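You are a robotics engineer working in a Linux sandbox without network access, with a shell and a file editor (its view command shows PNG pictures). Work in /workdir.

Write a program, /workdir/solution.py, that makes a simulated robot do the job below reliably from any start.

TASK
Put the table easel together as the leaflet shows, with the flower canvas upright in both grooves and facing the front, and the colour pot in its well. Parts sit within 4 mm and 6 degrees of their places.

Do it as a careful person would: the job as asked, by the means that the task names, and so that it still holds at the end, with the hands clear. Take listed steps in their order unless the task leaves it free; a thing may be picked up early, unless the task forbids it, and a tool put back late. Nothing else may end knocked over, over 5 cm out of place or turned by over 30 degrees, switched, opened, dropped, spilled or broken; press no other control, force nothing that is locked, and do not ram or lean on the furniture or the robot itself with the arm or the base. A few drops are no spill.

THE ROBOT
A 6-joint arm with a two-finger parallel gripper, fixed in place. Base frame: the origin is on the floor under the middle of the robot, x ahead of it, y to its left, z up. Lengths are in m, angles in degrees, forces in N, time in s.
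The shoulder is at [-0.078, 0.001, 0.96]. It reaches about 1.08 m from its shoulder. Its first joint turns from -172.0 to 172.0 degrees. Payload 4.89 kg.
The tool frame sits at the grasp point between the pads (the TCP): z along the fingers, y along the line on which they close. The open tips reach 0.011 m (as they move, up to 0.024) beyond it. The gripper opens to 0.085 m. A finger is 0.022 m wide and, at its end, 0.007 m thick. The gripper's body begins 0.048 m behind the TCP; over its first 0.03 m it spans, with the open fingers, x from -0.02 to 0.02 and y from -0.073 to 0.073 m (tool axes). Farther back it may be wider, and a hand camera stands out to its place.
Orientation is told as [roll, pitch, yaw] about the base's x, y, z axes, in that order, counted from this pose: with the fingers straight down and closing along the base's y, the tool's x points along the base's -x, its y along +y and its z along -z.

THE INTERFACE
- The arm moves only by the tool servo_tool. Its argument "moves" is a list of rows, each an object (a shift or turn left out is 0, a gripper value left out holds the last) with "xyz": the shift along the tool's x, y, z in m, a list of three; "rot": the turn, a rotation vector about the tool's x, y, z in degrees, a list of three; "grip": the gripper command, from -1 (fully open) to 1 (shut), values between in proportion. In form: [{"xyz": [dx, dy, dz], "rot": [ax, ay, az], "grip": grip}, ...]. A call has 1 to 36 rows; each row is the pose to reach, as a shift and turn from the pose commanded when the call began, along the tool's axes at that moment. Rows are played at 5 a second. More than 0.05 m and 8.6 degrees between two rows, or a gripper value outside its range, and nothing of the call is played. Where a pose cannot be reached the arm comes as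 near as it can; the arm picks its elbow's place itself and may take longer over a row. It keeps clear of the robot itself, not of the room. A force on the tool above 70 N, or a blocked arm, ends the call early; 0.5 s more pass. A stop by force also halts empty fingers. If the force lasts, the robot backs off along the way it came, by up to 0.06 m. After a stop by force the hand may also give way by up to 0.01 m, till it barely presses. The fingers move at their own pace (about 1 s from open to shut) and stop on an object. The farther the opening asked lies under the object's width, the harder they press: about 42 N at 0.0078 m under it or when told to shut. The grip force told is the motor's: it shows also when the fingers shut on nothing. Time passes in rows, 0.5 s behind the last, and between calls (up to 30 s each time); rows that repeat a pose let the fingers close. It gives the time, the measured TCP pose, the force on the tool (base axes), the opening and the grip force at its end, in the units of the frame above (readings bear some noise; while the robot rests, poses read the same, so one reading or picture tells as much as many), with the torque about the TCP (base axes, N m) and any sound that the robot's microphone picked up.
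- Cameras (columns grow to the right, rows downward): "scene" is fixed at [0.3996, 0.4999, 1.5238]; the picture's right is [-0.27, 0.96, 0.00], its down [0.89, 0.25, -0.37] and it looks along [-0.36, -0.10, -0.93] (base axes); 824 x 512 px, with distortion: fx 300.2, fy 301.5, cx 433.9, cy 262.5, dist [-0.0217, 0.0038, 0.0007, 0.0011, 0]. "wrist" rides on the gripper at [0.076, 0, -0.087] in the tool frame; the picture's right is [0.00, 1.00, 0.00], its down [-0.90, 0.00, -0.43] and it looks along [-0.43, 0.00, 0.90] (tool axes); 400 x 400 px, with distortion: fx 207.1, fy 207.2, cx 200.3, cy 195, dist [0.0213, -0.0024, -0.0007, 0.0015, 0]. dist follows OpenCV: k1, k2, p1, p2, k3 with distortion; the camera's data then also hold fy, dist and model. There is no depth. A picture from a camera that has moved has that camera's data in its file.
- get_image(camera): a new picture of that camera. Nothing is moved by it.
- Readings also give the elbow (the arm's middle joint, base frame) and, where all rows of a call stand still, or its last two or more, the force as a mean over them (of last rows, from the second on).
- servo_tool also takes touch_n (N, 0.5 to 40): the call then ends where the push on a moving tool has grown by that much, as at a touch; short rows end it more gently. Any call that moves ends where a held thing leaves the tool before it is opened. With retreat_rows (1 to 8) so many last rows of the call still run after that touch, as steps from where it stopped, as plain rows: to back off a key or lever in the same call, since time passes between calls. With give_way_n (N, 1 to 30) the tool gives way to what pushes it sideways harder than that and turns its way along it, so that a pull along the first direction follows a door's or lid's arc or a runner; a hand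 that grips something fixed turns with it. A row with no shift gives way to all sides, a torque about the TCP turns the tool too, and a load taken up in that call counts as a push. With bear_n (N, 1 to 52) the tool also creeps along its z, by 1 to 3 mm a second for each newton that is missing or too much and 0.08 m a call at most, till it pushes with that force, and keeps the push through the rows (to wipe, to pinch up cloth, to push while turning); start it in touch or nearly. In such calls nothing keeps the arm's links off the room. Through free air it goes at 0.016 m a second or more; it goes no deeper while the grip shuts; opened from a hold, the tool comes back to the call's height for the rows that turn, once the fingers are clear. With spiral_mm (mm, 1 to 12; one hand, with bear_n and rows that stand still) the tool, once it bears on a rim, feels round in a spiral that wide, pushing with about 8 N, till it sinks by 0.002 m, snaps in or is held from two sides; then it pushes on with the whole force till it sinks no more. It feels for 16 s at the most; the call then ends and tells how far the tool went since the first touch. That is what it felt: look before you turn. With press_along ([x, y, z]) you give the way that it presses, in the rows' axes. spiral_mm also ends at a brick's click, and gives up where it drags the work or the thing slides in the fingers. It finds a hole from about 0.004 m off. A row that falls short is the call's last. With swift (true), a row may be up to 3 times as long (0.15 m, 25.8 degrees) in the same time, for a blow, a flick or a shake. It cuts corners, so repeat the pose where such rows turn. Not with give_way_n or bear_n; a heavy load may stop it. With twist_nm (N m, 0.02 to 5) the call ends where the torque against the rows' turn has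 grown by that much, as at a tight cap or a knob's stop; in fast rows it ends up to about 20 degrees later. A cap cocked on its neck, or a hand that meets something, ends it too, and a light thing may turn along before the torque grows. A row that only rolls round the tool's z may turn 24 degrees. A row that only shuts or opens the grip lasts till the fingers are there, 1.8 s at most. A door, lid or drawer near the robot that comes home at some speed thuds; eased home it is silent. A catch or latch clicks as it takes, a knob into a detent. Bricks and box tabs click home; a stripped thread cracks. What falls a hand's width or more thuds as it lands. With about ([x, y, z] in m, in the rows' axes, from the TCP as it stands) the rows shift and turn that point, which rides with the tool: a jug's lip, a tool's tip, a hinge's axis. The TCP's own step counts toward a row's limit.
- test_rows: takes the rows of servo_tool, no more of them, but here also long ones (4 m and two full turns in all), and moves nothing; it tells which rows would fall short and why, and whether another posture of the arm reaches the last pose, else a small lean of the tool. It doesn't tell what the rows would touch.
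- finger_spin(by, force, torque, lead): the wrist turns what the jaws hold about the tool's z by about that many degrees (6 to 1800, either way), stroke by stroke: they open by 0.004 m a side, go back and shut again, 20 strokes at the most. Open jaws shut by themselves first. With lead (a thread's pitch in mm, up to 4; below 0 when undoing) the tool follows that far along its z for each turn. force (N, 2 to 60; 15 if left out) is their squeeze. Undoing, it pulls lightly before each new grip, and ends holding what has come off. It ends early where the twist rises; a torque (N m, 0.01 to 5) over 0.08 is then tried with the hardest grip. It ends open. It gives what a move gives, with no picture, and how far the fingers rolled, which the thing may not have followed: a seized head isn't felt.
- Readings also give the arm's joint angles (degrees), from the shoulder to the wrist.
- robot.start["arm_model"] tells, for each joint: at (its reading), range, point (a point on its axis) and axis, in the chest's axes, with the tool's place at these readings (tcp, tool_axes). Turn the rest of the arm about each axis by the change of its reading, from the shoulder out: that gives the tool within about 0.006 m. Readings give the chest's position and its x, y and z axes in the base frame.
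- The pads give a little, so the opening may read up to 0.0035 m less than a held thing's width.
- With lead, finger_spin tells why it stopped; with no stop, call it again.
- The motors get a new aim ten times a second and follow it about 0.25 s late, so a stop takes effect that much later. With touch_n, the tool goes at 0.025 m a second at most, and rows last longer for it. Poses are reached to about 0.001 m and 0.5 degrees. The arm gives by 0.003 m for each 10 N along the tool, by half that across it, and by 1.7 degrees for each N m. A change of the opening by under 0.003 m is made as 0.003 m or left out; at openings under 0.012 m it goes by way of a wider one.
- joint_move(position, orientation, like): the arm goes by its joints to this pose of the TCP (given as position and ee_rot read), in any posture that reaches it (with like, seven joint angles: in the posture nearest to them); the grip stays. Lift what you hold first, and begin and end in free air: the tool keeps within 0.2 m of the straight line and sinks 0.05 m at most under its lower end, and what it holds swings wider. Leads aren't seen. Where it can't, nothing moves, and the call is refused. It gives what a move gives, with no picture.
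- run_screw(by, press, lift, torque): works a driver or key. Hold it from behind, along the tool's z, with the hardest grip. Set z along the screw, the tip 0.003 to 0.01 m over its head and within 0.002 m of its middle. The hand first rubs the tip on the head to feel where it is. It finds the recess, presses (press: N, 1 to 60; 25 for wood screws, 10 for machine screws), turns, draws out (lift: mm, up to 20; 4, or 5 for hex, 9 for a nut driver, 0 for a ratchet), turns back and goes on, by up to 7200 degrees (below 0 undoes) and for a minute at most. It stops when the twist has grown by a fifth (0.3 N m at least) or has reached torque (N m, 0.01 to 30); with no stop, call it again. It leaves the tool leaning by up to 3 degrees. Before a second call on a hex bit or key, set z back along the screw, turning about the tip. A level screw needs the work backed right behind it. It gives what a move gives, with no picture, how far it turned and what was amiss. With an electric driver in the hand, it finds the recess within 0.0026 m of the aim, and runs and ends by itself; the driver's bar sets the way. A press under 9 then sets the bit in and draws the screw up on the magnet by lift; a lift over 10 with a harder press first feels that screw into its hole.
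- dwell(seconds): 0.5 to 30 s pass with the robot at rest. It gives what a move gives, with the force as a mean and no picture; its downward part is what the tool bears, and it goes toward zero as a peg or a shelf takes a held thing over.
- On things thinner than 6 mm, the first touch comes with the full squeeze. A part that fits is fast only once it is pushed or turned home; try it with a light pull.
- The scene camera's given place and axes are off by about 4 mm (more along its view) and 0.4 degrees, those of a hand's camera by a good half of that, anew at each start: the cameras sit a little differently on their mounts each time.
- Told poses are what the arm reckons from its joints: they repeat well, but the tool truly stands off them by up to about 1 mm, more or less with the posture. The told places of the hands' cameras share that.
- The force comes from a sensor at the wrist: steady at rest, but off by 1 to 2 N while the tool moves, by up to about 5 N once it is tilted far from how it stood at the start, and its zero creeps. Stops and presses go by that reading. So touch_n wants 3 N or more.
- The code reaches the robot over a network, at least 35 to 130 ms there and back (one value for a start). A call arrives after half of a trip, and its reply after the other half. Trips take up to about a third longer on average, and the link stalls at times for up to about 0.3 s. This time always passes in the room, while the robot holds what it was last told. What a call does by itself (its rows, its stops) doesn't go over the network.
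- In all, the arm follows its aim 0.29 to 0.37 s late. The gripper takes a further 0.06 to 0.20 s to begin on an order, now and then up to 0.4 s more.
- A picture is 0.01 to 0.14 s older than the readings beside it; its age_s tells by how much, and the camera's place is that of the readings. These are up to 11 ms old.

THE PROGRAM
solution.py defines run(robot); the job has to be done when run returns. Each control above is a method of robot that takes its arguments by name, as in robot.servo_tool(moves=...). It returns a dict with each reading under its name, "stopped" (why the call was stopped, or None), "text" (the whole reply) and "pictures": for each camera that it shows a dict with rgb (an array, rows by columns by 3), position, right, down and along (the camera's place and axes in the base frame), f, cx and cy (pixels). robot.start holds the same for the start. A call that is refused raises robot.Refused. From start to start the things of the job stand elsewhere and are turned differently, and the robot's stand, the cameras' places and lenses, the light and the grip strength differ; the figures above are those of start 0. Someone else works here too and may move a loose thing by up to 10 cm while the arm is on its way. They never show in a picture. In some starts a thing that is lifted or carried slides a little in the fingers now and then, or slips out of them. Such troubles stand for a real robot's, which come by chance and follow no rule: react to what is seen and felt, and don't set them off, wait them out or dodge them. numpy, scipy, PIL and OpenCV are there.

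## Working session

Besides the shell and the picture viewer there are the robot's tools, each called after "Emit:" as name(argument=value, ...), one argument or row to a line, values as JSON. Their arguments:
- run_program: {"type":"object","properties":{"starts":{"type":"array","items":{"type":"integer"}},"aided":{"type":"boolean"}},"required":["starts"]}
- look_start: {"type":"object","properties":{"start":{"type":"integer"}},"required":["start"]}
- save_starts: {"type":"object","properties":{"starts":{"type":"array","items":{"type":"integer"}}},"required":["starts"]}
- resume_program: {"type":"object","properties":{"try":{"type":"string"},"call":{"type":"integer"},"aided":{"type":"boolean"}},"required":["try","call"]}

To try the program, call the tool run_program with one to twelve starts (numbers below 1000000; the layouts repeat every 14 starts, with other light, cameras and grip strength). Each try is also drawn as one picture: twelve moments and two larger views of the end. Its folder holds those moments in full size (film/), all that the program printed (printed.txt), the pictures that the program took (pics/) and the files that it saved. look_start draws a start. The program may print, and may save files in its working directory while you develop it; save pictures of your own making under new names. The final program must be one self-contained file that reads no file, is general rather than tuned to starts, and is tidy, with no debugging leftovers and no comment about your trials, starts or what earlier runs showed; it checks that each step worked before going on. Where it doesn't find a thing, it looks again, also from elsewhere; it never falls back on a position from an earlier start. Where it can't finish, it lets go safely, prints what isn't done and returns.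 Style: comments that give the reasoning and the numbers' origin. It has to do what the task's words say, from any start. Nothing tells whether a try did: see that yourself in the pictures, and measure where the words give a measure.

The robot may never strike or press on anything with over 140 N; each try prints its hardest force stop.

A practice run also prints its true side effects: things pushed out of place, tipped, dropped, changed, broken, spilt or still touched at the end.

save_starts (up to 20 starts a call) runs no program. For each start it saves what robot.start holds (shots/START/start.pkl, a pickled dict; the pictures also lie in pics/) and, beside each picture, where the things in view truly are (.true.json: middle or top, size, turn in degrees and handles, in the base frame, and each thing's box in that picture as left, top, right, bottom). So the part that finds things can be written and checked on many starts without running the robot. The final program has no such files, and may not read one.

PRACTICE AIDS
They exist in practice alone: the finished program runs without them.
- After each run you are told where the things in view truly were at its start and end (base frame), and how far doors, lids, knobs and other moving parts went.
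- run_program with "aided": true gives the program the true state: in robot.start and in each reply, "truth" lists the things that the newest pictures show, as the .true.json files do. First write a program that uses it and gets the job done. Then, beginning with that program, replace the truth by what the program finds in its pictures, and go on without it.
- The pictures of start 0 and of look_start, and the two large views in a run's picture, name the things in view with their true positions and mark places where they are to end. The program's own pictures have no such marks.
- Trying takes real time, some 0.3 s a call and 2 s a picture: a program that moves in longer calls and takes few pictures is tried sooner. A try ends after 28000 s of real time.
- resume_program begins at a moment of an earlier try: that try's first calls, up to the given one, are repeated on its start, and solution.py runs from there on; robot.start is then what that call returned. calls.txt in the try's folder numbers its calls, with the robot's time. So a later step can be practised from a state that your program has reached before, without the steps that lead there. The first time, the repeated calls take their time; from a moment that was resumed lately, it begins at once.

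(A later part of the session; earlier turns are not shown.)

Emit:
run_program(
  starts=[140,141,142,143,144,145,146,147,148,149,150,151],
)

```text
start 140: the program ran to its end; ended at 579 s after 259 calls; force stops 0; side effects: none; picture: runs/034_start140/film.png
truly, at the start (base frame, m): easel post middle [0.355, 0.677, 0.834], turned 0.0 degrees; post knob middle [0.231, 0.562, 0.763], turned 74.0 degrees; easel post middle [0.285, 0.677, 0.834], turned 0.0 degrees; post knob middle [0.338, 0.644, 0.763], turned -180.0 degrees; easel ledge middle [0.345, 0.493, 0.759], turned 0.0 degrees; flower canvas middle [0.785, 0.652, 0.794], turned -90.0 degrees; clamp bar middle [0.797, 0.495, 0.759], turned 163.0 degrees; sealed colour pot middle [0.545, 0.497, 0.769], turned 0.0 degrees
truly, at the end (base frame, m): easel post middle [0.617, 0.647, 0.84], turned -15.0 degrees; post knob middle [0.616, 0.647, 0.925], turned 104.0 degrees; easel post middle [0.473, 0.647, 0.84], turned 0.0 degrees; post knob middle [0.473, 0.647, 0.925], turned -180.0 degrees; easel ledge middle [0.544, 0.622, 0.795], turned 0.0 degrees; flower canvas middle [0.544, 0.647, 0.844], turned 0.0 degrees; clamp bar middle [0.545, 0.646, 0.893], turned 180.0 degrees; sealed colour pot middle [0.544, 0.606, 0.81], turned 60.0 degrees; easel foot middle [0.545, 0.639, 0.767], turned 0.0 degrees; easel work board middle [0.545, 0.587, 0.759], turned 0.0 degrees; painting shirt middle [0.486, 0.935, 0.776], its own corners (two of the hem, then the upper outer ends) [[0.49, 0.856, 0.745], [0.482, 0.928, 0.745], [0.584, 0.984, 0.745], [0.409, 0.88, 0.745]], the middle of its top edge [0.509, 1.019, 0.749], 21% lying open; washing tub middle [0.495, 0.932, 0.782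], turned 0.0 degrees
The easel is together.

start 141: the program ran to its end; ended at 533 s after 241 calls; force stops 0; side effects: none; picture: runs/034_start141/film.png
truly, at the start (base frame, m): easel post middle [0.305, 0.527, 0.834], turned 0.0 degrees; post knob middle [0.122, 0.365, 0.754], turned 95.0 degrees; easel post middle [0.235, 0.527, 0.834], turned 0.0 degrees; post knob middle [0.313, 0.616, 0.754], turned 66.0 degrees; easel ledge middle [0.254, 0.349, 0.759], turned 108.0 degrees; flower canvas middle [0.735, 0.502, 0.794], turned -90.0 degrees; clamp bar middle [0.761, 0.353, 0.759], turned -5.0 degrees; sealed colour pot middle [0.495, 0.347, 0.769], turned 0.0 degrees; easel work board middle [0.495, 0.437, 0.759], turned 0.0 degrees; easel foot middle [0.495, 0.489, 0.767], turned 0.0 degrees
truly, at the end (base frame, m): easel post middle [0.567, 0.497, 0.84], turned -11.0 degrees; post knob middle [0.423, 0.497, 0.925], turned 155.0 degrees; easel post middle [0.423, 0.497, 0.84], turned 6.0 degrees; post knob middle [0.566, 0.497, 0.925], turned 21.0 degrees; easel ledge middle [0.494, 0.473, 0.795], turned 0.0 degrees; flower canvas middle [0.495, 0.498, 0.844], turned 0.0 degrees; clamp bar middle [0.495, 0.498, 0.893], turned 0.0 degrees; sealed colour pot middle [0.494, 0.456, 0.81], turned 61.0 degrees; easel foot middle [0.495, 0.489, 0.767], turned 0.0 degrees; easel work board middle [0.495, 0.437, 0.759], turned 0.0 degrees; painting shirt middle [0.436, 0.785, 0.776], its own corners (two of the hem, then the upper outer ends) [[0.44, 0.706, 0.745], [0.432, 0.778, 0.745], [0.534, 0.834, 0.745], [0.359, 0.73, 0.745]], the middle of its top edge [0.459, 0.869, 0.749], 21% lying open
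The easel is together.

start 142: the program ran to its end; ended at 631 s after 283 calls; force stops 0; side effects: none; picture: runs/034_start142/film.png
truly, at the start (base frame, m): easel post middle [0.255, 0.677, 0.834], turned 0.0 degrees; post knob middle [0.152, 0.73, 0.763], turned 147.0 degrees; easel post middle [0.185, 0.677, 0.834], turned 0.0 degrees; post knob middle [0.289, 0.76, 0.752], turned 174.0 degrees; easel ledge middle [0.245, 0.493, 0.759], turned 0.0 degrees; flower canvas middle [0.685, 0.652, 0.794], turned -90.0 degrees; clamp bar middle [0.785, 0.643, 0.757], turned 116.0 degrees; sealed colour pot middle [0.425, 0.482, 0.769], turned -77.0 degrees; easel work board middle [0.445, 0.587, 0.759], turned 0.0 degrees; easel foot middle [0.445, 0.639, 0.767], turned 0.0 degrees
truly, at the end (base frame, m): easel post middle [0.517, 0.647, 0.84], turned -14.0 degrees; post knob middle [0.517, 0.647, 0.925], turned 117.0 degrees; easel post middle [0.373, 0.647, 0.84], turned 0.0 degrees; post knob middle [0.373, 0.646, 0.925], turned 94.0 degrees; easel ledge middle [0.445, 0.623, 0.795], turned 0.0 degrees; flower canvas middle [0.446, 0.647, 0.844], turned 0.0 degrees; clamp bar middle [0.446, 0.648, 0.893], turned -180.0 degrees; sealed colour pot middle [0.445, 0.607, 0.81], turned -32.0 degrees; easel foot middle [0.445, 0.639, 0.767], turned 0.0 degrees; easel work board middle [0.445, 0.587, 0.759], turned 0.0 degrees
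The easel is together.

start 143: the program ran to its end; ended at 533 s after 239 calls; force stops 0; side effects: none; picture: runs/034_start143/film.png
truly, at the start (base frame, m): easel post middle [0.255, 0.727, 0.834], turned 0.0 degrees; post knob middle [0.133, 0.759, 0.763], turned -151.0 degrees; easel post middle [0.185, 0.727, 0.834], turned 0.0 degrees; post knob middle [0.254, 0.652, 0.763], turned 119.0 degrees; easel ledge middle [0.183, 0.545, 0.759], turned 171.0 degrees; flower canvas middle [0.685, 0.702, 0.794], turned -90.0 degrees; clamp bar middle [0.757, 0.584, 0.759], turned -113.0 degrees; sealed colour pot middle [0.465, 0.548, 0.769], turned 171.0 degrees; easel work board middle [0.445, 0.637, 0.759], turned 0.0 degrees
truly, at the end (base frame, m): easel post middle [0.373, 0.698, 0.84], turned -13.0 degrees; post knob middle [0.373, 0.698, 0.925], turned 179.0 degrees; easel post middle [0.517, 0.697, 0.84], turned -30.0 degrees; post knob middle [0.517, 0.697, 0.925], turned 133.0 degrees; easel ledge middle [0.445, 0.673, 0.795], turned 0.0 degrees; flower canvas middle [0.445, 0.698, 0.844], turned 0.0 degrees; clamp bar middle [0.445, 0.698, 0.893], turned 179.0 degrees; sealed colour pot middle [0.445, 0.657, 0.81], turned -145.0 degrees; easel foot middle [0.445, 0.689, 0.767], turned 0.0 degrees; easel work board middle [0.445, 0.637, 0.759], turned 0.0 degrees; painting shirt middle [0.386, 0.985, 0.776], its own corners (two of the hem, then the upper outer ends) [[0.39, 0.906, 0.745], [0.382, 0.978, 0.745], [0.484, 1.034, 0.745], [0.309, 0.93, 0.745]], the middle of its top edge [0.409, 1.069, 0.749], 21% lying open; washing tub middle [0.395, 0.982, 0.782], turned 0.0 degrees
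truly, parts that move: white kit box right front ear turns from 90 (shut) to 0 (open) degrees: -0 at the start, -0 to -0 on the way, -0 at the end; white kit box right back ear turns from 90 (shut) to 0 (open) degrees: 0 at the start, 0 to 0 on the way, 0 at the end; white kit box right lid wing turns from 90 (shut) to 0 (open) degrees: 0 at the start, 0 to 0 on the way, 0 at the end; white kit box right side turns from 90 (shut) to 0 (open) degrees: 0 at the start, 0 to 0 on the way, 0 at the end; white kit box inner wall turns from 90 (shut) to 0 (open) degrees: -0 at the start, -0 to -0 on the way, -0 at the end; white kit box front wall turns from 90 (shut) to 0 (open) degrees: -0 at the start, -0 to -0 on the way, -0 at the end
The easel is together.

start 144: the program ran to its end; ended at 519 s after 239 calls; force stops 0; side effects: none; picture: runs/034_start144/film.png
truly, at the start (base frame, m): easel post middle [0.355, 0.627, 0.834], turned 0.0 degrees; post knob middle [0.159, 0.649, 0.754], turned 74.0 degrees; easel post middle [0.285, 0.627, 0.834], turned 0.0 degrees; post knob middle [0.327, 0.521, 0.763], turned 151.0 degrees; easel ledge middle [0.345, 0.443, 0.759], turned 0.0 degrees; flower canvas middle [0.785, 0.602, 0.794], turned -90.0 degrees; clamp bar middle [0.798, 0.447, 0.759], turned -33.0 degrees; sealed colour pot middle [0.545, 0.447, 0.769], turned 0.0 degrees
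truly, at the end (base frame, m): easel post middle [0.617, 0.597, 0.84], turned -15.0 degrees; post knob middle [0.472, 0.597, 0.925], turned 89.0 degrees; easel post middle [0.473, 0.597, 0.84], turned -15.0 degrees; post knob middle [0.617, 0.596, 0.925], turned -180.0 degrees; easel ledge middle [0.544, 0.572, 0.795], turned 0.0 degrees; flower canvas middle [0.545, 0.597, 0.844], turned 0.0 degrees; clamp bar middle [0.545, 0.597, 0.893], turned 0.0 degrees; sealed colour pot middle [0.545, 0.556, 0.81], turned 60.0 degrees; easel foot middle [0.545, 0.589, 0.767], turned 0.0 degrees; easel work board middle [0.545, 0.537, 0.759], turned 0.0 degrees; painting shirt middle [0.486, 0.885, 0.776], its own corners (two of the hem, then the upper outer ends) [[0.49, 0.806, 0.745], [0.482, 0.878, 0.745], [0.584, 0.934, 0.745], [0.409, 0.83, 0.745]], the middle of its top edge [0.509, 0.969, 0.749], 21% lying open; washing tub middle [0.495, 0.882, 0.782], turned 0.0 degrees
truly, parts that move: white kit box right front ear turns from 90 (shut) to 0 (open) degrees: -0 at the start, -0 to -0 on the way, -0 at the end; white kit box right back ear turns from 90 (shut) to 0 (open) degrees: 0 at the start, 0 to 0 on the way, 0 at the end; white kit box right lid wing turns from 90 (shut) to 0 (open) degrees: 0 at the start, 0 to 0 on the way, 0 at the end; white kit box right side turns from 90 (shut) to 0 (open) degrees: 0 at the start, 0 to 0 on the way, 0 at the end; white kit box inner wall turns from 90 (shut) to 0 (open) degrees: -0 at the start, -0 to -0 on the way, -0 at the end
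The easel is together.

start 145: the program ran to its end; ended at 545 s after 239 calls; force stops 0; side effects: none; picture: runs/034_start145/film.png
truly, at the start (base frame, m): easel post middle [0.255, 0.577, 0.834], turned 0.0 degrees; post knob middle [0.068, 0.627, 0.754], turned 132.0 degrees; easel post middle [0.185, 0.577, 0.834], turned 0.0 degrees; post knob middle [0.295, 0.499, 0.763], turned 2.0 degrees; easel ledge middle [0.216, 0.39, 0.759], turned -153.0 degrees; flower canvas middle [0.685, 0.552, 0.794], turned -90.0 degrees; clamp bar middle [0.746, 0.393, 0.759], turned -45.0 degrees; sealed colour pot middle [0.445, 0.397, 0.769], turned 0.0 degrees; easel foot middle [0.445, 0.539, 0.767], turned 0.0 degrees; easel work board middle [0.445, 0.487, 0.759], turned 0.0 degrees
truly, at the end (base frame, m): easel post middle [0.517, 0.547, 0.84], turned -15.0 degrees; post knob middle [0.373, 0.547, 0.925], turned 132.0 degrees; easel post middle [0.373, 0.547, 0.84], turned -15.0 degrees; post knob middle [0.517, 0.547, 0.925], turned 47.0 degrees; easel ledge middle [0.445, 0.523, 0.795], turned 0.0 degrees; flower canvas middle [0.444, 0.547, 0.844], turned 0.0 degrees; clamp bar middle [0.446, 0.547, 0.893], turned 0.0 degrees; sealed colour pot middle [0.445, 0.506, 0.81], turned 60.0 degrees; easel foot middle [0.445, 0.539, 0.767], turned 0.0 degrees; easel work board middle [0.445, 0.487, 0.759], turned 0.0 degrees; painting shirt middle [0.386, 0.835, 0.776], its own corners (two of the hem, then the upper outer ends) [[0.39, 0.756, 0.745], [0.382, 0.828, 0.745], [0.484, 0.884, 0.745], [0.309, 0.78, 0.745]], the middle of its top edge [0.409, 0.919, 0.749], 21% lying open; easel leaflet middle [0.788, 0.774, 0.873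], turned 1.0 degrees; washing tub middle [0.395, 0.832, 0.782], turned 0.0 degrees
The easel is together.

start 146: the program ran to its end; ended at 543 s after 239 calls; force stops 0; side effects: none; picture: runs/034_start146/film.png
truly, at the start (base frame, m): easel post middle [0.305, 0.577, 0.834], turned 0.0 degrees; post knob middle [0.145, 0.469, 0.752], turned 100.0 degrees; easel post middle [0.235, 0.577, 0.834], turned 0.0 degrees; post knob middle [0.3, 0.467, 0.763], turned -169.0 degrees; easel ledge middle [0.263, 0.372, 0.759], turned 173.0 degrees; flower canvas middle [0.735, 0.552, 0.794], turned -90.0 degrees; clamp bar middle [0.695, 0.397, 0.759], turned 0.0 degrees; sealed colour pot middle [0.495, 0.397, 0.769], turned 0.0 degrees; easel foot middle [0.495, 0.539, 0.767], turned 0.0 degrees; easel work board middle [0.495, 0.487, 0.759], turned 0.0 degrees
truly, at the end (base frame, m): easel post middle [0.567, 0.547, 0.84], turned -15.0 degrees; post knob middle [0.567, 0.547, 0.925], turned -90.0 degrees; easel post middle [0.423, 0.547, 0.84], turned -14.0 degrees; post knob middle [0.423, 0.547, 0.925], turned -154.0 degrees; easel ledge middle [0.495, 0.523, 0.795], turned 0.0 degrees; flower canvas middle [0.494, 0.547, 0.844], turned 0.0 degrees; clamp bar middle [0.496, 0.546, 0.893], turned 0.0 degrees; sealed colour pot middle [0.495, 0.506, 0.81], turned 60.0 degrees; easel foot middle [0.495, 0.539, 0.767], turned 0.0 degrees; easel work board middle [0.495, 0.487, 0.759], turned 0.0 degrees; painting shirt middle [0.436, 0.835, 0.776], its own corners (two of the hem, then the upper outer ends) [[0.44, 0.756, 0.745], [0.432, 0.828, 0.745], [0.534, 0.884, 0.745], [0.359, 0.78, 0.745]], the middle of its top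 edge [0.459, 0.919, 0.749], 21% lying open
truly, parts that move: white kit box right back ear turns from 90 (shut) to 0 (open) degrees: 0 at the start, 0 to 0 on the way, 0 at the end; white kit box right lid wing turns from 90 (shut) to 0 (open) degrees: 0 at the start, 0 to 0 on the way, 0 at the end; white kit box right side turns from 90 (shut) to 0 (open) degrees: 0 at the start, 0 to 0 on the way, 0 at the end; white kit box right front ear turns from 90 (shut) to 0 (open) degrees: -0 at the start, -0 to -0 on the way, -0 at the end
The easel is together.

start 147: the program ran to its end; ended at 629 s after 269 calls; force stops 0; side effects: none; picture: runs/034_start147/film.png
truly, at the start (base frame, m): easel post middle [0.305, 0.577, 0.834], turned 0.0 degrees; post knob middle [0.171, 0.406, 0.763], turned -36.0 degrees; easel post middle [0.235, 0.577, 0.834], turned 0.0 degrees; post knob middle [0.294, 0.54, 0.763], turned -15.0 degrees; easel ledge middle [0.295, 0.393, 0.759], turned 0.0 degrees; flower canvas middle [0.735, 0.552, 0.794], turned -90.0 degrees; clamp bar middle [0.749, 0.395, 0.759], turned 35.0 degrees; sealed colour pot middle [0.499, 0.379, 0.769], turned 16.0 degrees; easel work board middle [0.495, 0.487, 0.759], turned 0.0 degrees; easel foot middle [0.495, 0.539, 0.767], turned 0.0 degrees
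truly, at the end (base frame, m): easel post middle [0.567, 0.547, 0.84], turned 0.0 degrees; post knob middle [0.423, 0.546, 0.925], turned -6.0 degrees; easel post middle [0.423, 0.547, 0.84], turned -15.0 degrees; post knob middle [0.567, 0.547, 0.925], turned -45.0 degrees; easel ledge middle [0.495, 0.523, 0.795], turned 0.0 degrees; flower canvas middle [0.495, 0.547, 0.844], turned 0.0 degrees; clamp bar middle [0.496, 0.547, 0.893], turned 0.0 degrees; sealed colour pot middle [0.496, 0.506, 0.81], turned 85.0 degrees; easel foot middle [0.495, 0.539, 0.767], turned 0.0 degrees; easel work board middle [0.495, 0.487, 0.759], turned 0.0 degrees; painting shirt middle [0.436, 0.835, 0.776], its own corners (two of the hem, then the upper outer ends) [[0.44, 0.756, 0.745], [0.432, 0.828, 0.745], [0.534, 0.884, 0.745], [0.359, 0.78, 0.745]], the middle of its top edge [0.459, 0.919, 0.749], 21% lying open; washing tub middle [0.445, 0.832, 0.782], turned 0.0 degrees
truly, parts that move: white kit box right front ear turns from 90 (shut) to 0 (open) degrees: -0 at the start, -0 to -0 on the way, -0 at the end; white kit box right side turns from 90 (shut) to 0 (open) degrees: 0 at the start, 0 to 0 on the way, 0 at the end; white kit box right back ear turns from 90 (shut) to 0 (open) degrees: 0 at the start, 0 to 0 on the way, 0 at the end; white kit box right lid wing turns from 90 (shut) to 0 (open) degrees: 0 at the start, 0 to 0 on the way, 0 at the end; white kit box front wall turns from 90 (shut) to 0 (open) degrees: -0 at the start, -0 to -0 on the way, -0 at the end
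Trouble: the colour pot is no longer where it was.
The easel is together.

start 148: the program ran to its end; ended at 694 s after 292 calls; force stops 0; side effects: none; picture: runs/034_start148/film.png
truly, at the start (base frame, m): easel post middle [0.355, 0.577, 0.834], turned 0.0 degrees; post knob middle [0.182, 0.561, 0.754], turned 11.0 degrees; easel post middle [0.285, 0.577, 0.834], turned 0.0 degrees; post knob middle [0.468, 0.664, 0.752], turned -178.0 degrees; easel ledge middle [0.373, 0.368, 0.759], turned -159.0 degrees; flower canvas middle [0.785, 0.552, 0.794], turned -90.0 degrees; clamp bar middle [0.848, 0.417, 0.759], turned 28.0 degrees; sealed colour pot middle [0.527, 0.404, 0.769], turned 36.0 degrees; easel foot middle [0.545, 0.539, 0.767], turned 0.0 degrees; easel work board middle [0.545, 0.487, 0.759], turned 0.0 degrees
truly, at the end (base frame, m): easel post middle [0.617, 0.546, 0.84], turned 2.0 degrees; post knob middle [0.617, 0.545, 0.925], turned 23.0 degrees; easel post middle [0.473, 0.546, 0.84], turned -13.0 degrees; post knob middle [0.473, 0.546, 0.925], turned 32.0 degrees; easel ledge middle [0.545, 0.522, 0.795], turned 0.0 degrees; flower canvas middle [0.544, 0.545, 0.844], turned 0.0 degrees; clamp bar middle [0.545, 0.546, 0.893], turned 0.0 degrees; sealed colour pot middle [0.545, 0.505, 0.81], turned 96.0 degrees; easel foot middle [0.545, 0.539, 0.767], turned 0.0 degrees; easel work board middle [0.545, 0.487, 0.759], turned 0.0 degrees; painting shirt middle [0.486, 0.835, 0.776], its own corners (two of the hem, then the upper outer ends) [[0.49, 0.756, 0.745], [0.482, 0.828, 0.745], [0.584, 0.884, 0.745], [0.409, 0.78, 0.745]], the middle of its top edge [0.509, 0.919, 0.749], 21% lying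 open
The easel is together.

start 149: the program ran to its end; ended at 656 s after 284 calls; force stops 0; side effects: none; picture: runs/034_start149/film.png
truly, at the start (base frame, m): easel post middle [0.405, 0.627, 0.834], turned 0.0 degrees; post knob middle [0.267, 0.521, 0.763], turned -18.0 degrees; easel post middle [0.335, 0.627, 0.834], turned 0.0 degrees; post knob middle [0.487, 0.708, 0.752], turned 7.0 degrees; easel ledge middle [0.395, 0.443, 0.759], turned 0.0 degrees; flower canvas middle [0.835, 0.602, 0.794], turned -90.0 degrees; clamp bar middle [0.795, 0.447, 0.759], turned 0.0 degrees; sealed colour pot middle [0.595, 0.447, 0.769], turned 0.0 degrees; easel work board middle [0.595, 0.537, 0.759], turned 0.0 degrees; easel foot middle [0.595, 0.589, 0.767], turned 0.0 degrees
truly, at the end (base frame, m): easel post middle [0.667, 0.597, 0.84], turned -13.0 degrees; post knob middle [0.667, 0.596, 0.925], turned -3.0 degrees; easel post middle [0.523, 0.597, 0.84], turned -14.0 degrees; post knob middle [0.523, 0.596, 0.925], turned 1.0 degrees; easel ledge middle [0.595, 0.572, 0.795], turned 0.0 degrees; flower canvas middle [0.596, 0.596, 0.844], turned 0.0 degrees; clamp bar middle [0.596, 0.596, 0.893], turned 0.0 degrees; sealed colour pot middle [0.595, 0.555, 0.81], turned 60.0 degrees; easel foot middle [0.595, 0.589, 0.767], turned 0.0 degrees; easel work board middle [0.595, 0.537, 0.759], turned 0.0 degrees; painting shirt middle [0.536, 0.885, 0.776], its own corners (two of the hem, then the upper outer ends) [[0.54, 0.806, 0.745], [0.532, 0.878, 0.745], [0.634, 0.934, 0.745], [0.459, 0.83, 0.745]], the middle of its top edge [0.559, 0.969, 0.749], 21% lying open; washing tub middle [0.545, 0.882, 0.782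], turned 0.0 degrees
truly, parts that move: white kit box right front ear turns from 90 (shut) to 0 (open) degrees: -0 at the start, -0 to -0 on the way, -0 at the end; white kit box right side turns from 90 (shut) to 0 (open) degrees: 0 at the start, 0 to 0 on the way, 0 at the end; white kit box right back ear turns from 90 (shut) to 0 (open) degrees: 0 at the start, 0 to 0 on the way, 0 at the end; white kit box right lid wing turns from 90 (shut) to 0 (open) degrees: 0 at the start, 0 to 0 on the way, 0 at the end; white kit box back wall turns from 90 (shut) to 0 (open) degrees: -0 at the start, -0 to -0 on the way, -0 at the end
The easel is together.

start 150: the program ran to its end; ended at 651 s after 289 calls; force stops 0; side effects: none; picture: runs/034_start150/film.png
truly, at the start (base frame, m): easel post middle [0.355, 0.677, 0.834], turned 0.0 degrees; post knob middle [0.166, 0.644, 0.754], turned -109.0 degrees; easel post middle [0.285, 0.677, 0.834], turned 0.0 degrees; post knob middle [0.347, 0.575, 0.763], turned -155.0 degrees; easel ledge middle [0.345, 0.493, 0.759], turned 0.0 degrees; flower canvas middle [0.785, 0.652, 0.794], turned -90.0 degrees; clamp bar middle [0.841, 0.495, 0.759], turned 21.0 degrees; sealed colour pot middle [0.532, 0.503, 0.769], turned -77.0 degrees
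truly, at the end (base frame, m): easel post middle [0.617, 0.647, 0.84], turned 0.0 degrees; post knob middle [0.473, 0.647, 0.925], turned -79.0 degrees; easel post middle [0.473, 0.647, 0.84], turned -15.0 degrees; post knob middle [0.617, 0.647, 0.925], turned -108.0 degrees; easel ledge middle [0.545, 0.623, 0.795], turned 0.0 degrees; flower canvas middle [0.545, 0.647, 0.844], turned 0.0 degrees; clamp bar middle [0.546, 0.647, 0.893], turned 0.0 degrees; sealed colour pot middle [0.545, 0.607, 0.81], turned -17.0 degrees; easel foot middle [0.545, 0.639, 0.767], turned 0.0 degrees; easel work board middle [0.545, 0.587, 0.759], turned 0.0 degrees; painting shirt middle [0.486, 0.935, 0.776], its own corners (two of the hem, then the upper outer ends) [[0.49, 0.856, 0.745], [0.482, 0.928, 0.745], [0.584, 0.984, 0.745], [0.409, 0.88, 0.745]], the middle of its top edge [0.509, 1.019, 0.749], 21% lying open; washing tub middle [0.495, 0.932, 0.782], turned 0.0 degrees
truly, parts that move: white kit box right front ear turns from 90 (shut) to 0 (open) degrees: -0 at the start, -0 to -0 on the way, -0 at the end; white kit box right side turns from 90 (shut) to 0 (open) degrees: 0 at the start, 0 to 0 on the way, 0 at the end; white kit box right back ear turns from 90 (shut) to 0 (open) degrees: 0 at the start, 0 to 0 on the way, 0 at the end; white kit box right lid wing turns from 90 (shut) to 0 (open) degrees: 0 at the start, 0 to 0 on the way, 0 at the end; white kit box inner wall turns from 90 (shut) to 0 (open) degrees: -0 at the start, -0 to -0 on the way, -0 at the end
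Trouble: the clamp bar is no longer where it was.
The easel is together.

start 151: the program ran to its end; ended at 620 s after 281 calls; force stops 0; side effects: none; picture: runs/034_start151/film.png
truly, at the start (base frame, m): easel post middle [0.355, 0.627, 0.834], turned 0.0 degrees; post knob middle [0.263, 0.673, 0.763], turned 171.0 degrees; easel post middle [0.285, 0.627, 0.834], turned 0.0 degrees; post knob middle [0.318, 0.582, 0.763], turned -80.0 degrees; easel ledge middle [0.345, 0.443, 0.759], turned 0.0 degrees; flower canvas middle [0.785, 0.602, 0.794], turned -90.0 degrees; clamp bar middle [0.836, 0.449, 0.759], turned -32.0 degrees; sealed colour pot middle [0.555, 0.449, 0.769], turned 74.0 degrees; easel foot middle [0.545, 0.589, 0.767], turned 0.0 degrees; easel work board middle [0.545, 0.537, 0.759], turned 0.0 degrees
truly, at the end (base frame, m): easel post middle [0.617, 0.597, 0.84], turned 0.0 degrees; post knob middle [0.617, 0.597, 0.925], turned 156.0 degrees; easel post middle [0.473, 0.597, 0.84], turned -14.0 degrees; post knob middle [0.473, 0.597, 0.925], turned -1.0 degrees; easel ledge middle [0.545, 0.573, 0.795], turned 0.0 degrees; flower canvas middle [0.545, 0.597, 0.844], turned 0.0 degrees; clamp bar middle [0.546, 0.597, 0.893], turned 0.0 degrees; sealed colour pot middle [0.544, 0.556, 0.81], turned 134.0 degrees; easel foot middle [0.545, 0.589, 0.767], turned 0.0 degrees; easel work board middle [0.545, 0.537, 0.759], turned 0.0 degrees; painting shirt middle [0.486, 0.885, 0.776], its own corners (two of the hem, then the upper outer ends) [[0.49, 0.806, 0.745], [0.482, 0.878, 0.745], [0.584, 0.934, 0.745], [0.409, 0.83, 0.745]], the middle of its top edge [0.509, 0.969, 0.749], 21% lying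 open
truly, parts that move: white kit box right front ear turns from 90 (shut) to 0 (open) degrees: -0 at the start, -0 to -0 on the way, -0 at the end; white kit box right side turns from 90 (shut) to 0 (open) degrees: 0 at the start, 0 to 0 on the way, 0 at the end; white kit box right back ear turns from 90 (shut) to 0 (open) degrees: 0 at the start, 0 to 0 on the way, 0 at the end; white kit box right lid wing turns from 90 (shut) to 0 (open) degrees: 0 at the start, 0 to 0 on the way, 0 at the end; white kit box front wall turns from 90 (shut) to 0 (open) degrees: -0 at the start, -0 to -0 on the way, -0 at the end
Trouble: the left knob is no longer where it was.
The easel is together.
```

View /workdir/runs/034_start148/film.png

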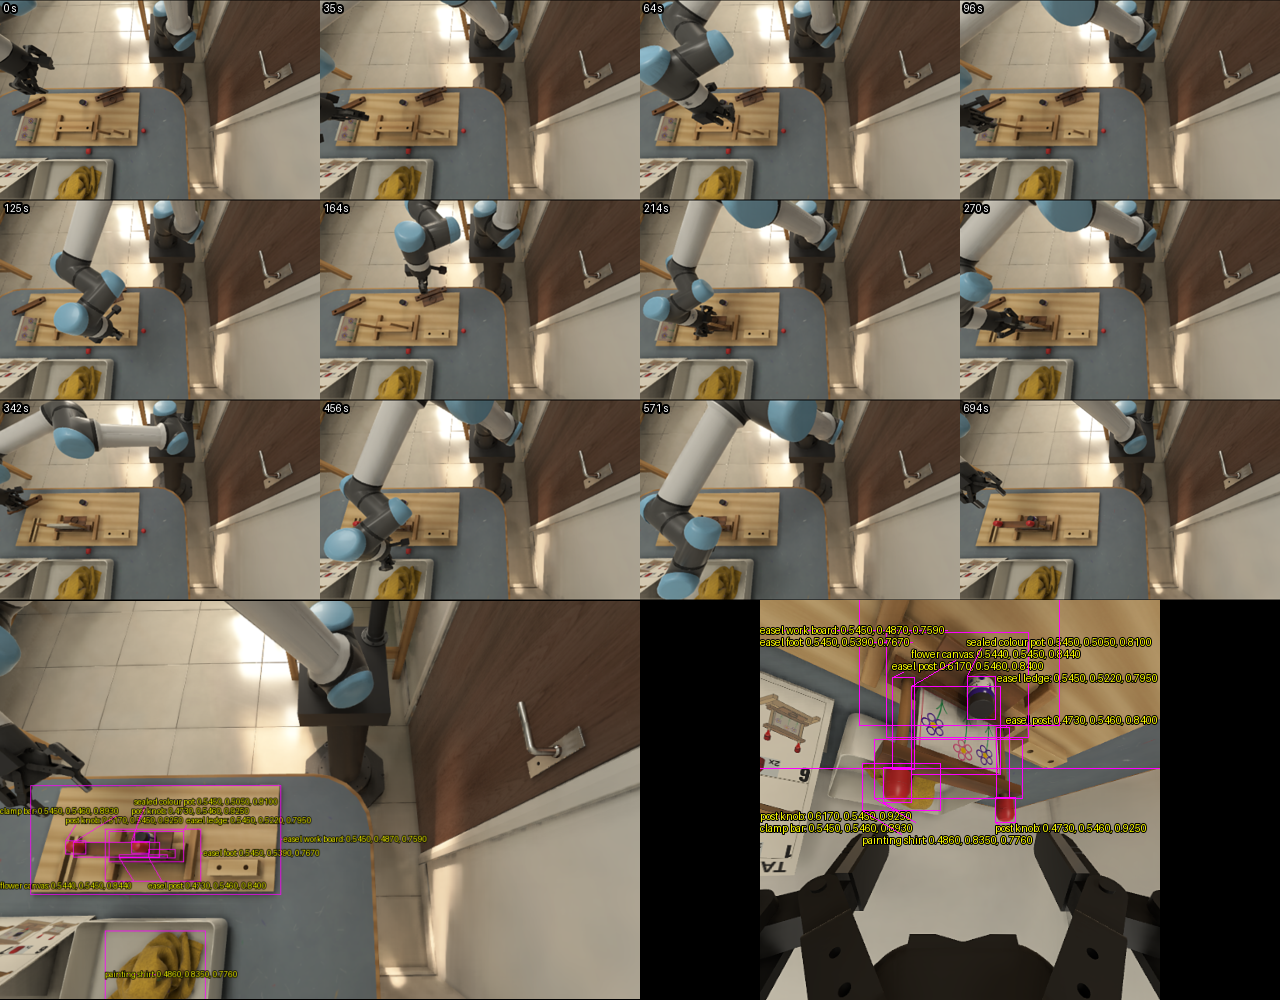

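```bash
cd /workdir && cat src/b_models.py | sed -n 1,260p; ls runs/034_start148 runs/034_start148/film
```

```text
# ----------------------------------------------------------------------------
# The kit. Sizes were measured with the hand camera. Each part has its origin at its
# underside; x runs to the right as seen from the easel's front, y to the back, z up.
# ----------------------------------------------------------------------------

def slab(half_width, y0, y1, z0, z1):
    return (-half_width, half_width, y0, y1, z0, z1)


def hole_pair(z, radius):
    return [(side * 72, 0, z, radius) for side in (-1, 1)]


PITCH = 72 * MM        # from the easel's middle to either post
POST_LENGTH = 170 * MM
SOCKET_DEPTH = 30 * MM
END_FOR_END = shift(z=POST_LENGTH) @ turn(X, 180)  # a post serves either way up
KNOB_HEIGHT = 27 * MM  # to the touch
WELL = np.array([0, -40.5, 5]) * MM  # the well's floor, on the ledge

BOARD = Shape([slab(330, -150, 150, -9, 0)], spacing=8)  # its origin is on its top face
POST_STAND = Shape([slab(63, -20, 20, 0, 30)])
CANVAS_STAND = Shape([slab(65, 7, 14, 0, 13), slab(65, -14, -7, 0, 13)])
FOOT = Shape([slab(95, -33.7, 18, 4, 36), (95, 114.3, -74.3, 59.3, 0, 22), (-114.3, -95, -74.3, 59.3, 0, 22)],
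             rims=hole_pair(36, 6.2))
POST = Shape(lathes=[(0, 0, [(4.8, 0), (5.9, 1.5), (5.9, 168.5), (4.8, 170)])], spacing=2)
LEDGE = Shape([slab(92, -14, 14, 0, 14), slab(62, 7, 14, 14, 20), slab(62, -14, -7, 14, 20), slab(60, -62, -14, 0, 5)],
              lathes=[(0, -40.5, [(20, 5.1), (20, 12.5)])],
              rims=hole_pair(0, 6.8) + hole_pair(14, 6.8) + [(0, -40.5, 12.5, 16.6)])
CANVAS = Shape([slab(60, -6, 6, 0, 90)])
BAR = Shape([slab(92, -14, 14, 6, 20), slab(62, 7, 14, 0, 6), slab(62, -14, -7, 0, 6)],
            rims=hole_pair(6, 6.8) + hole_pair(20, 6.8))
KNOB = Shape(lathes=[(0, 0, [(11.7, 0), (11.7, 20), (8.9, 26.3)])], rims=[(0, 0, 0, 7)], spacing=2)
POT = Shape(lathes=[(0, 0, [(15.6, 0), (15.6, 23.3)]), (0, 0, [(14.4, 29), (14.4, 39)])], spacing=2)

# The table round the board, and space to keep out of behind it: the tub, the leaning leaflet, the wall.
TABLE = Shape([slab(900, -190, 500, -60, -9)], spacing=500)
BACKGROUND = Shape([(-217, 117, 213, 480, -9, 80), (125, 600, 170, 480, -9, 60), (125, 600, 192, 480, 60, 150),
                    (125, 600, 224, 480, 150, 280), slab(900, 480, 600, -9, 900)], spacing=500)

# The two stands are part of the work board. The foot is loose; its usual place only tells where to look first.
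FOOT_ON_BOARD = shift(0, 0.060)
POST_STAND_ON_BOARD = shift(-0.225, 0.090)
CANVAS_STAND_ON_BOARD = shift(0.240, 0.065) @ turn(Z, -90)
USUAL_BOARD_HEIGHT = 0.749  # a 0.74 m table and the 9 mm board; the true height is measured


def fingertip(gap):
    """How far the tips reach past the TCP: they swing on an arc, 11 mm when open, 24 mm near shut."""
    return (24.6 - 0.0025 * (gap / MM - 12) ** 2) * MM


@functools.cache
def _hand(gap):
    inner, tip = gap / 2, fingertip(gap * MM) / MM
    side = [(-11, 11, inner, inner + 7.5, tip - 14, tip),
            (-11, 11, inner, inner + 13, tip - 38, tip - 14),
            (-20, 20, inner + 2, inner + 26, tip - 58, tip - 38),
            (-20, 20, inner * 0.7, 62 + gap * 0.14, -85, tip - 58)]
    fingers = side + [(x0, x1, -y1, -y0, z0, z1) for x0, x1, y0, y1, z0, z1 in side]
    palm = [(-20, 20, -35, 35, -85, -52)]
    body = [(0, 0, [(38, -200), (38, -78)])]
    rear = [(-55, -33, -18, 18, -125, -85), (38, 70, -5, 5, -125, -100), (62, 100, -15, 15, -118, -80)]
    return Shape(fingers + palm, spacing=50), Shape(fingers + palm + rear, body, spacing=50)


def hand(gap):
    """The hand in the tool frame at this opening: the part that the camera sees, and all of it."""
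    return _hand(round(gap / MM))
runs/034_start148:
calls.txt
film
film.png
pics
printed.txt
solution.py

runs/034_start148/film:
00_0s.png
01_35s.png
02_64s.png
03_96s.png
04_125s.png
05_164s.png
06_214s.png
07_270s.png
08_342s.png
09_456s.png
10_571s.png
11_694s.png
```

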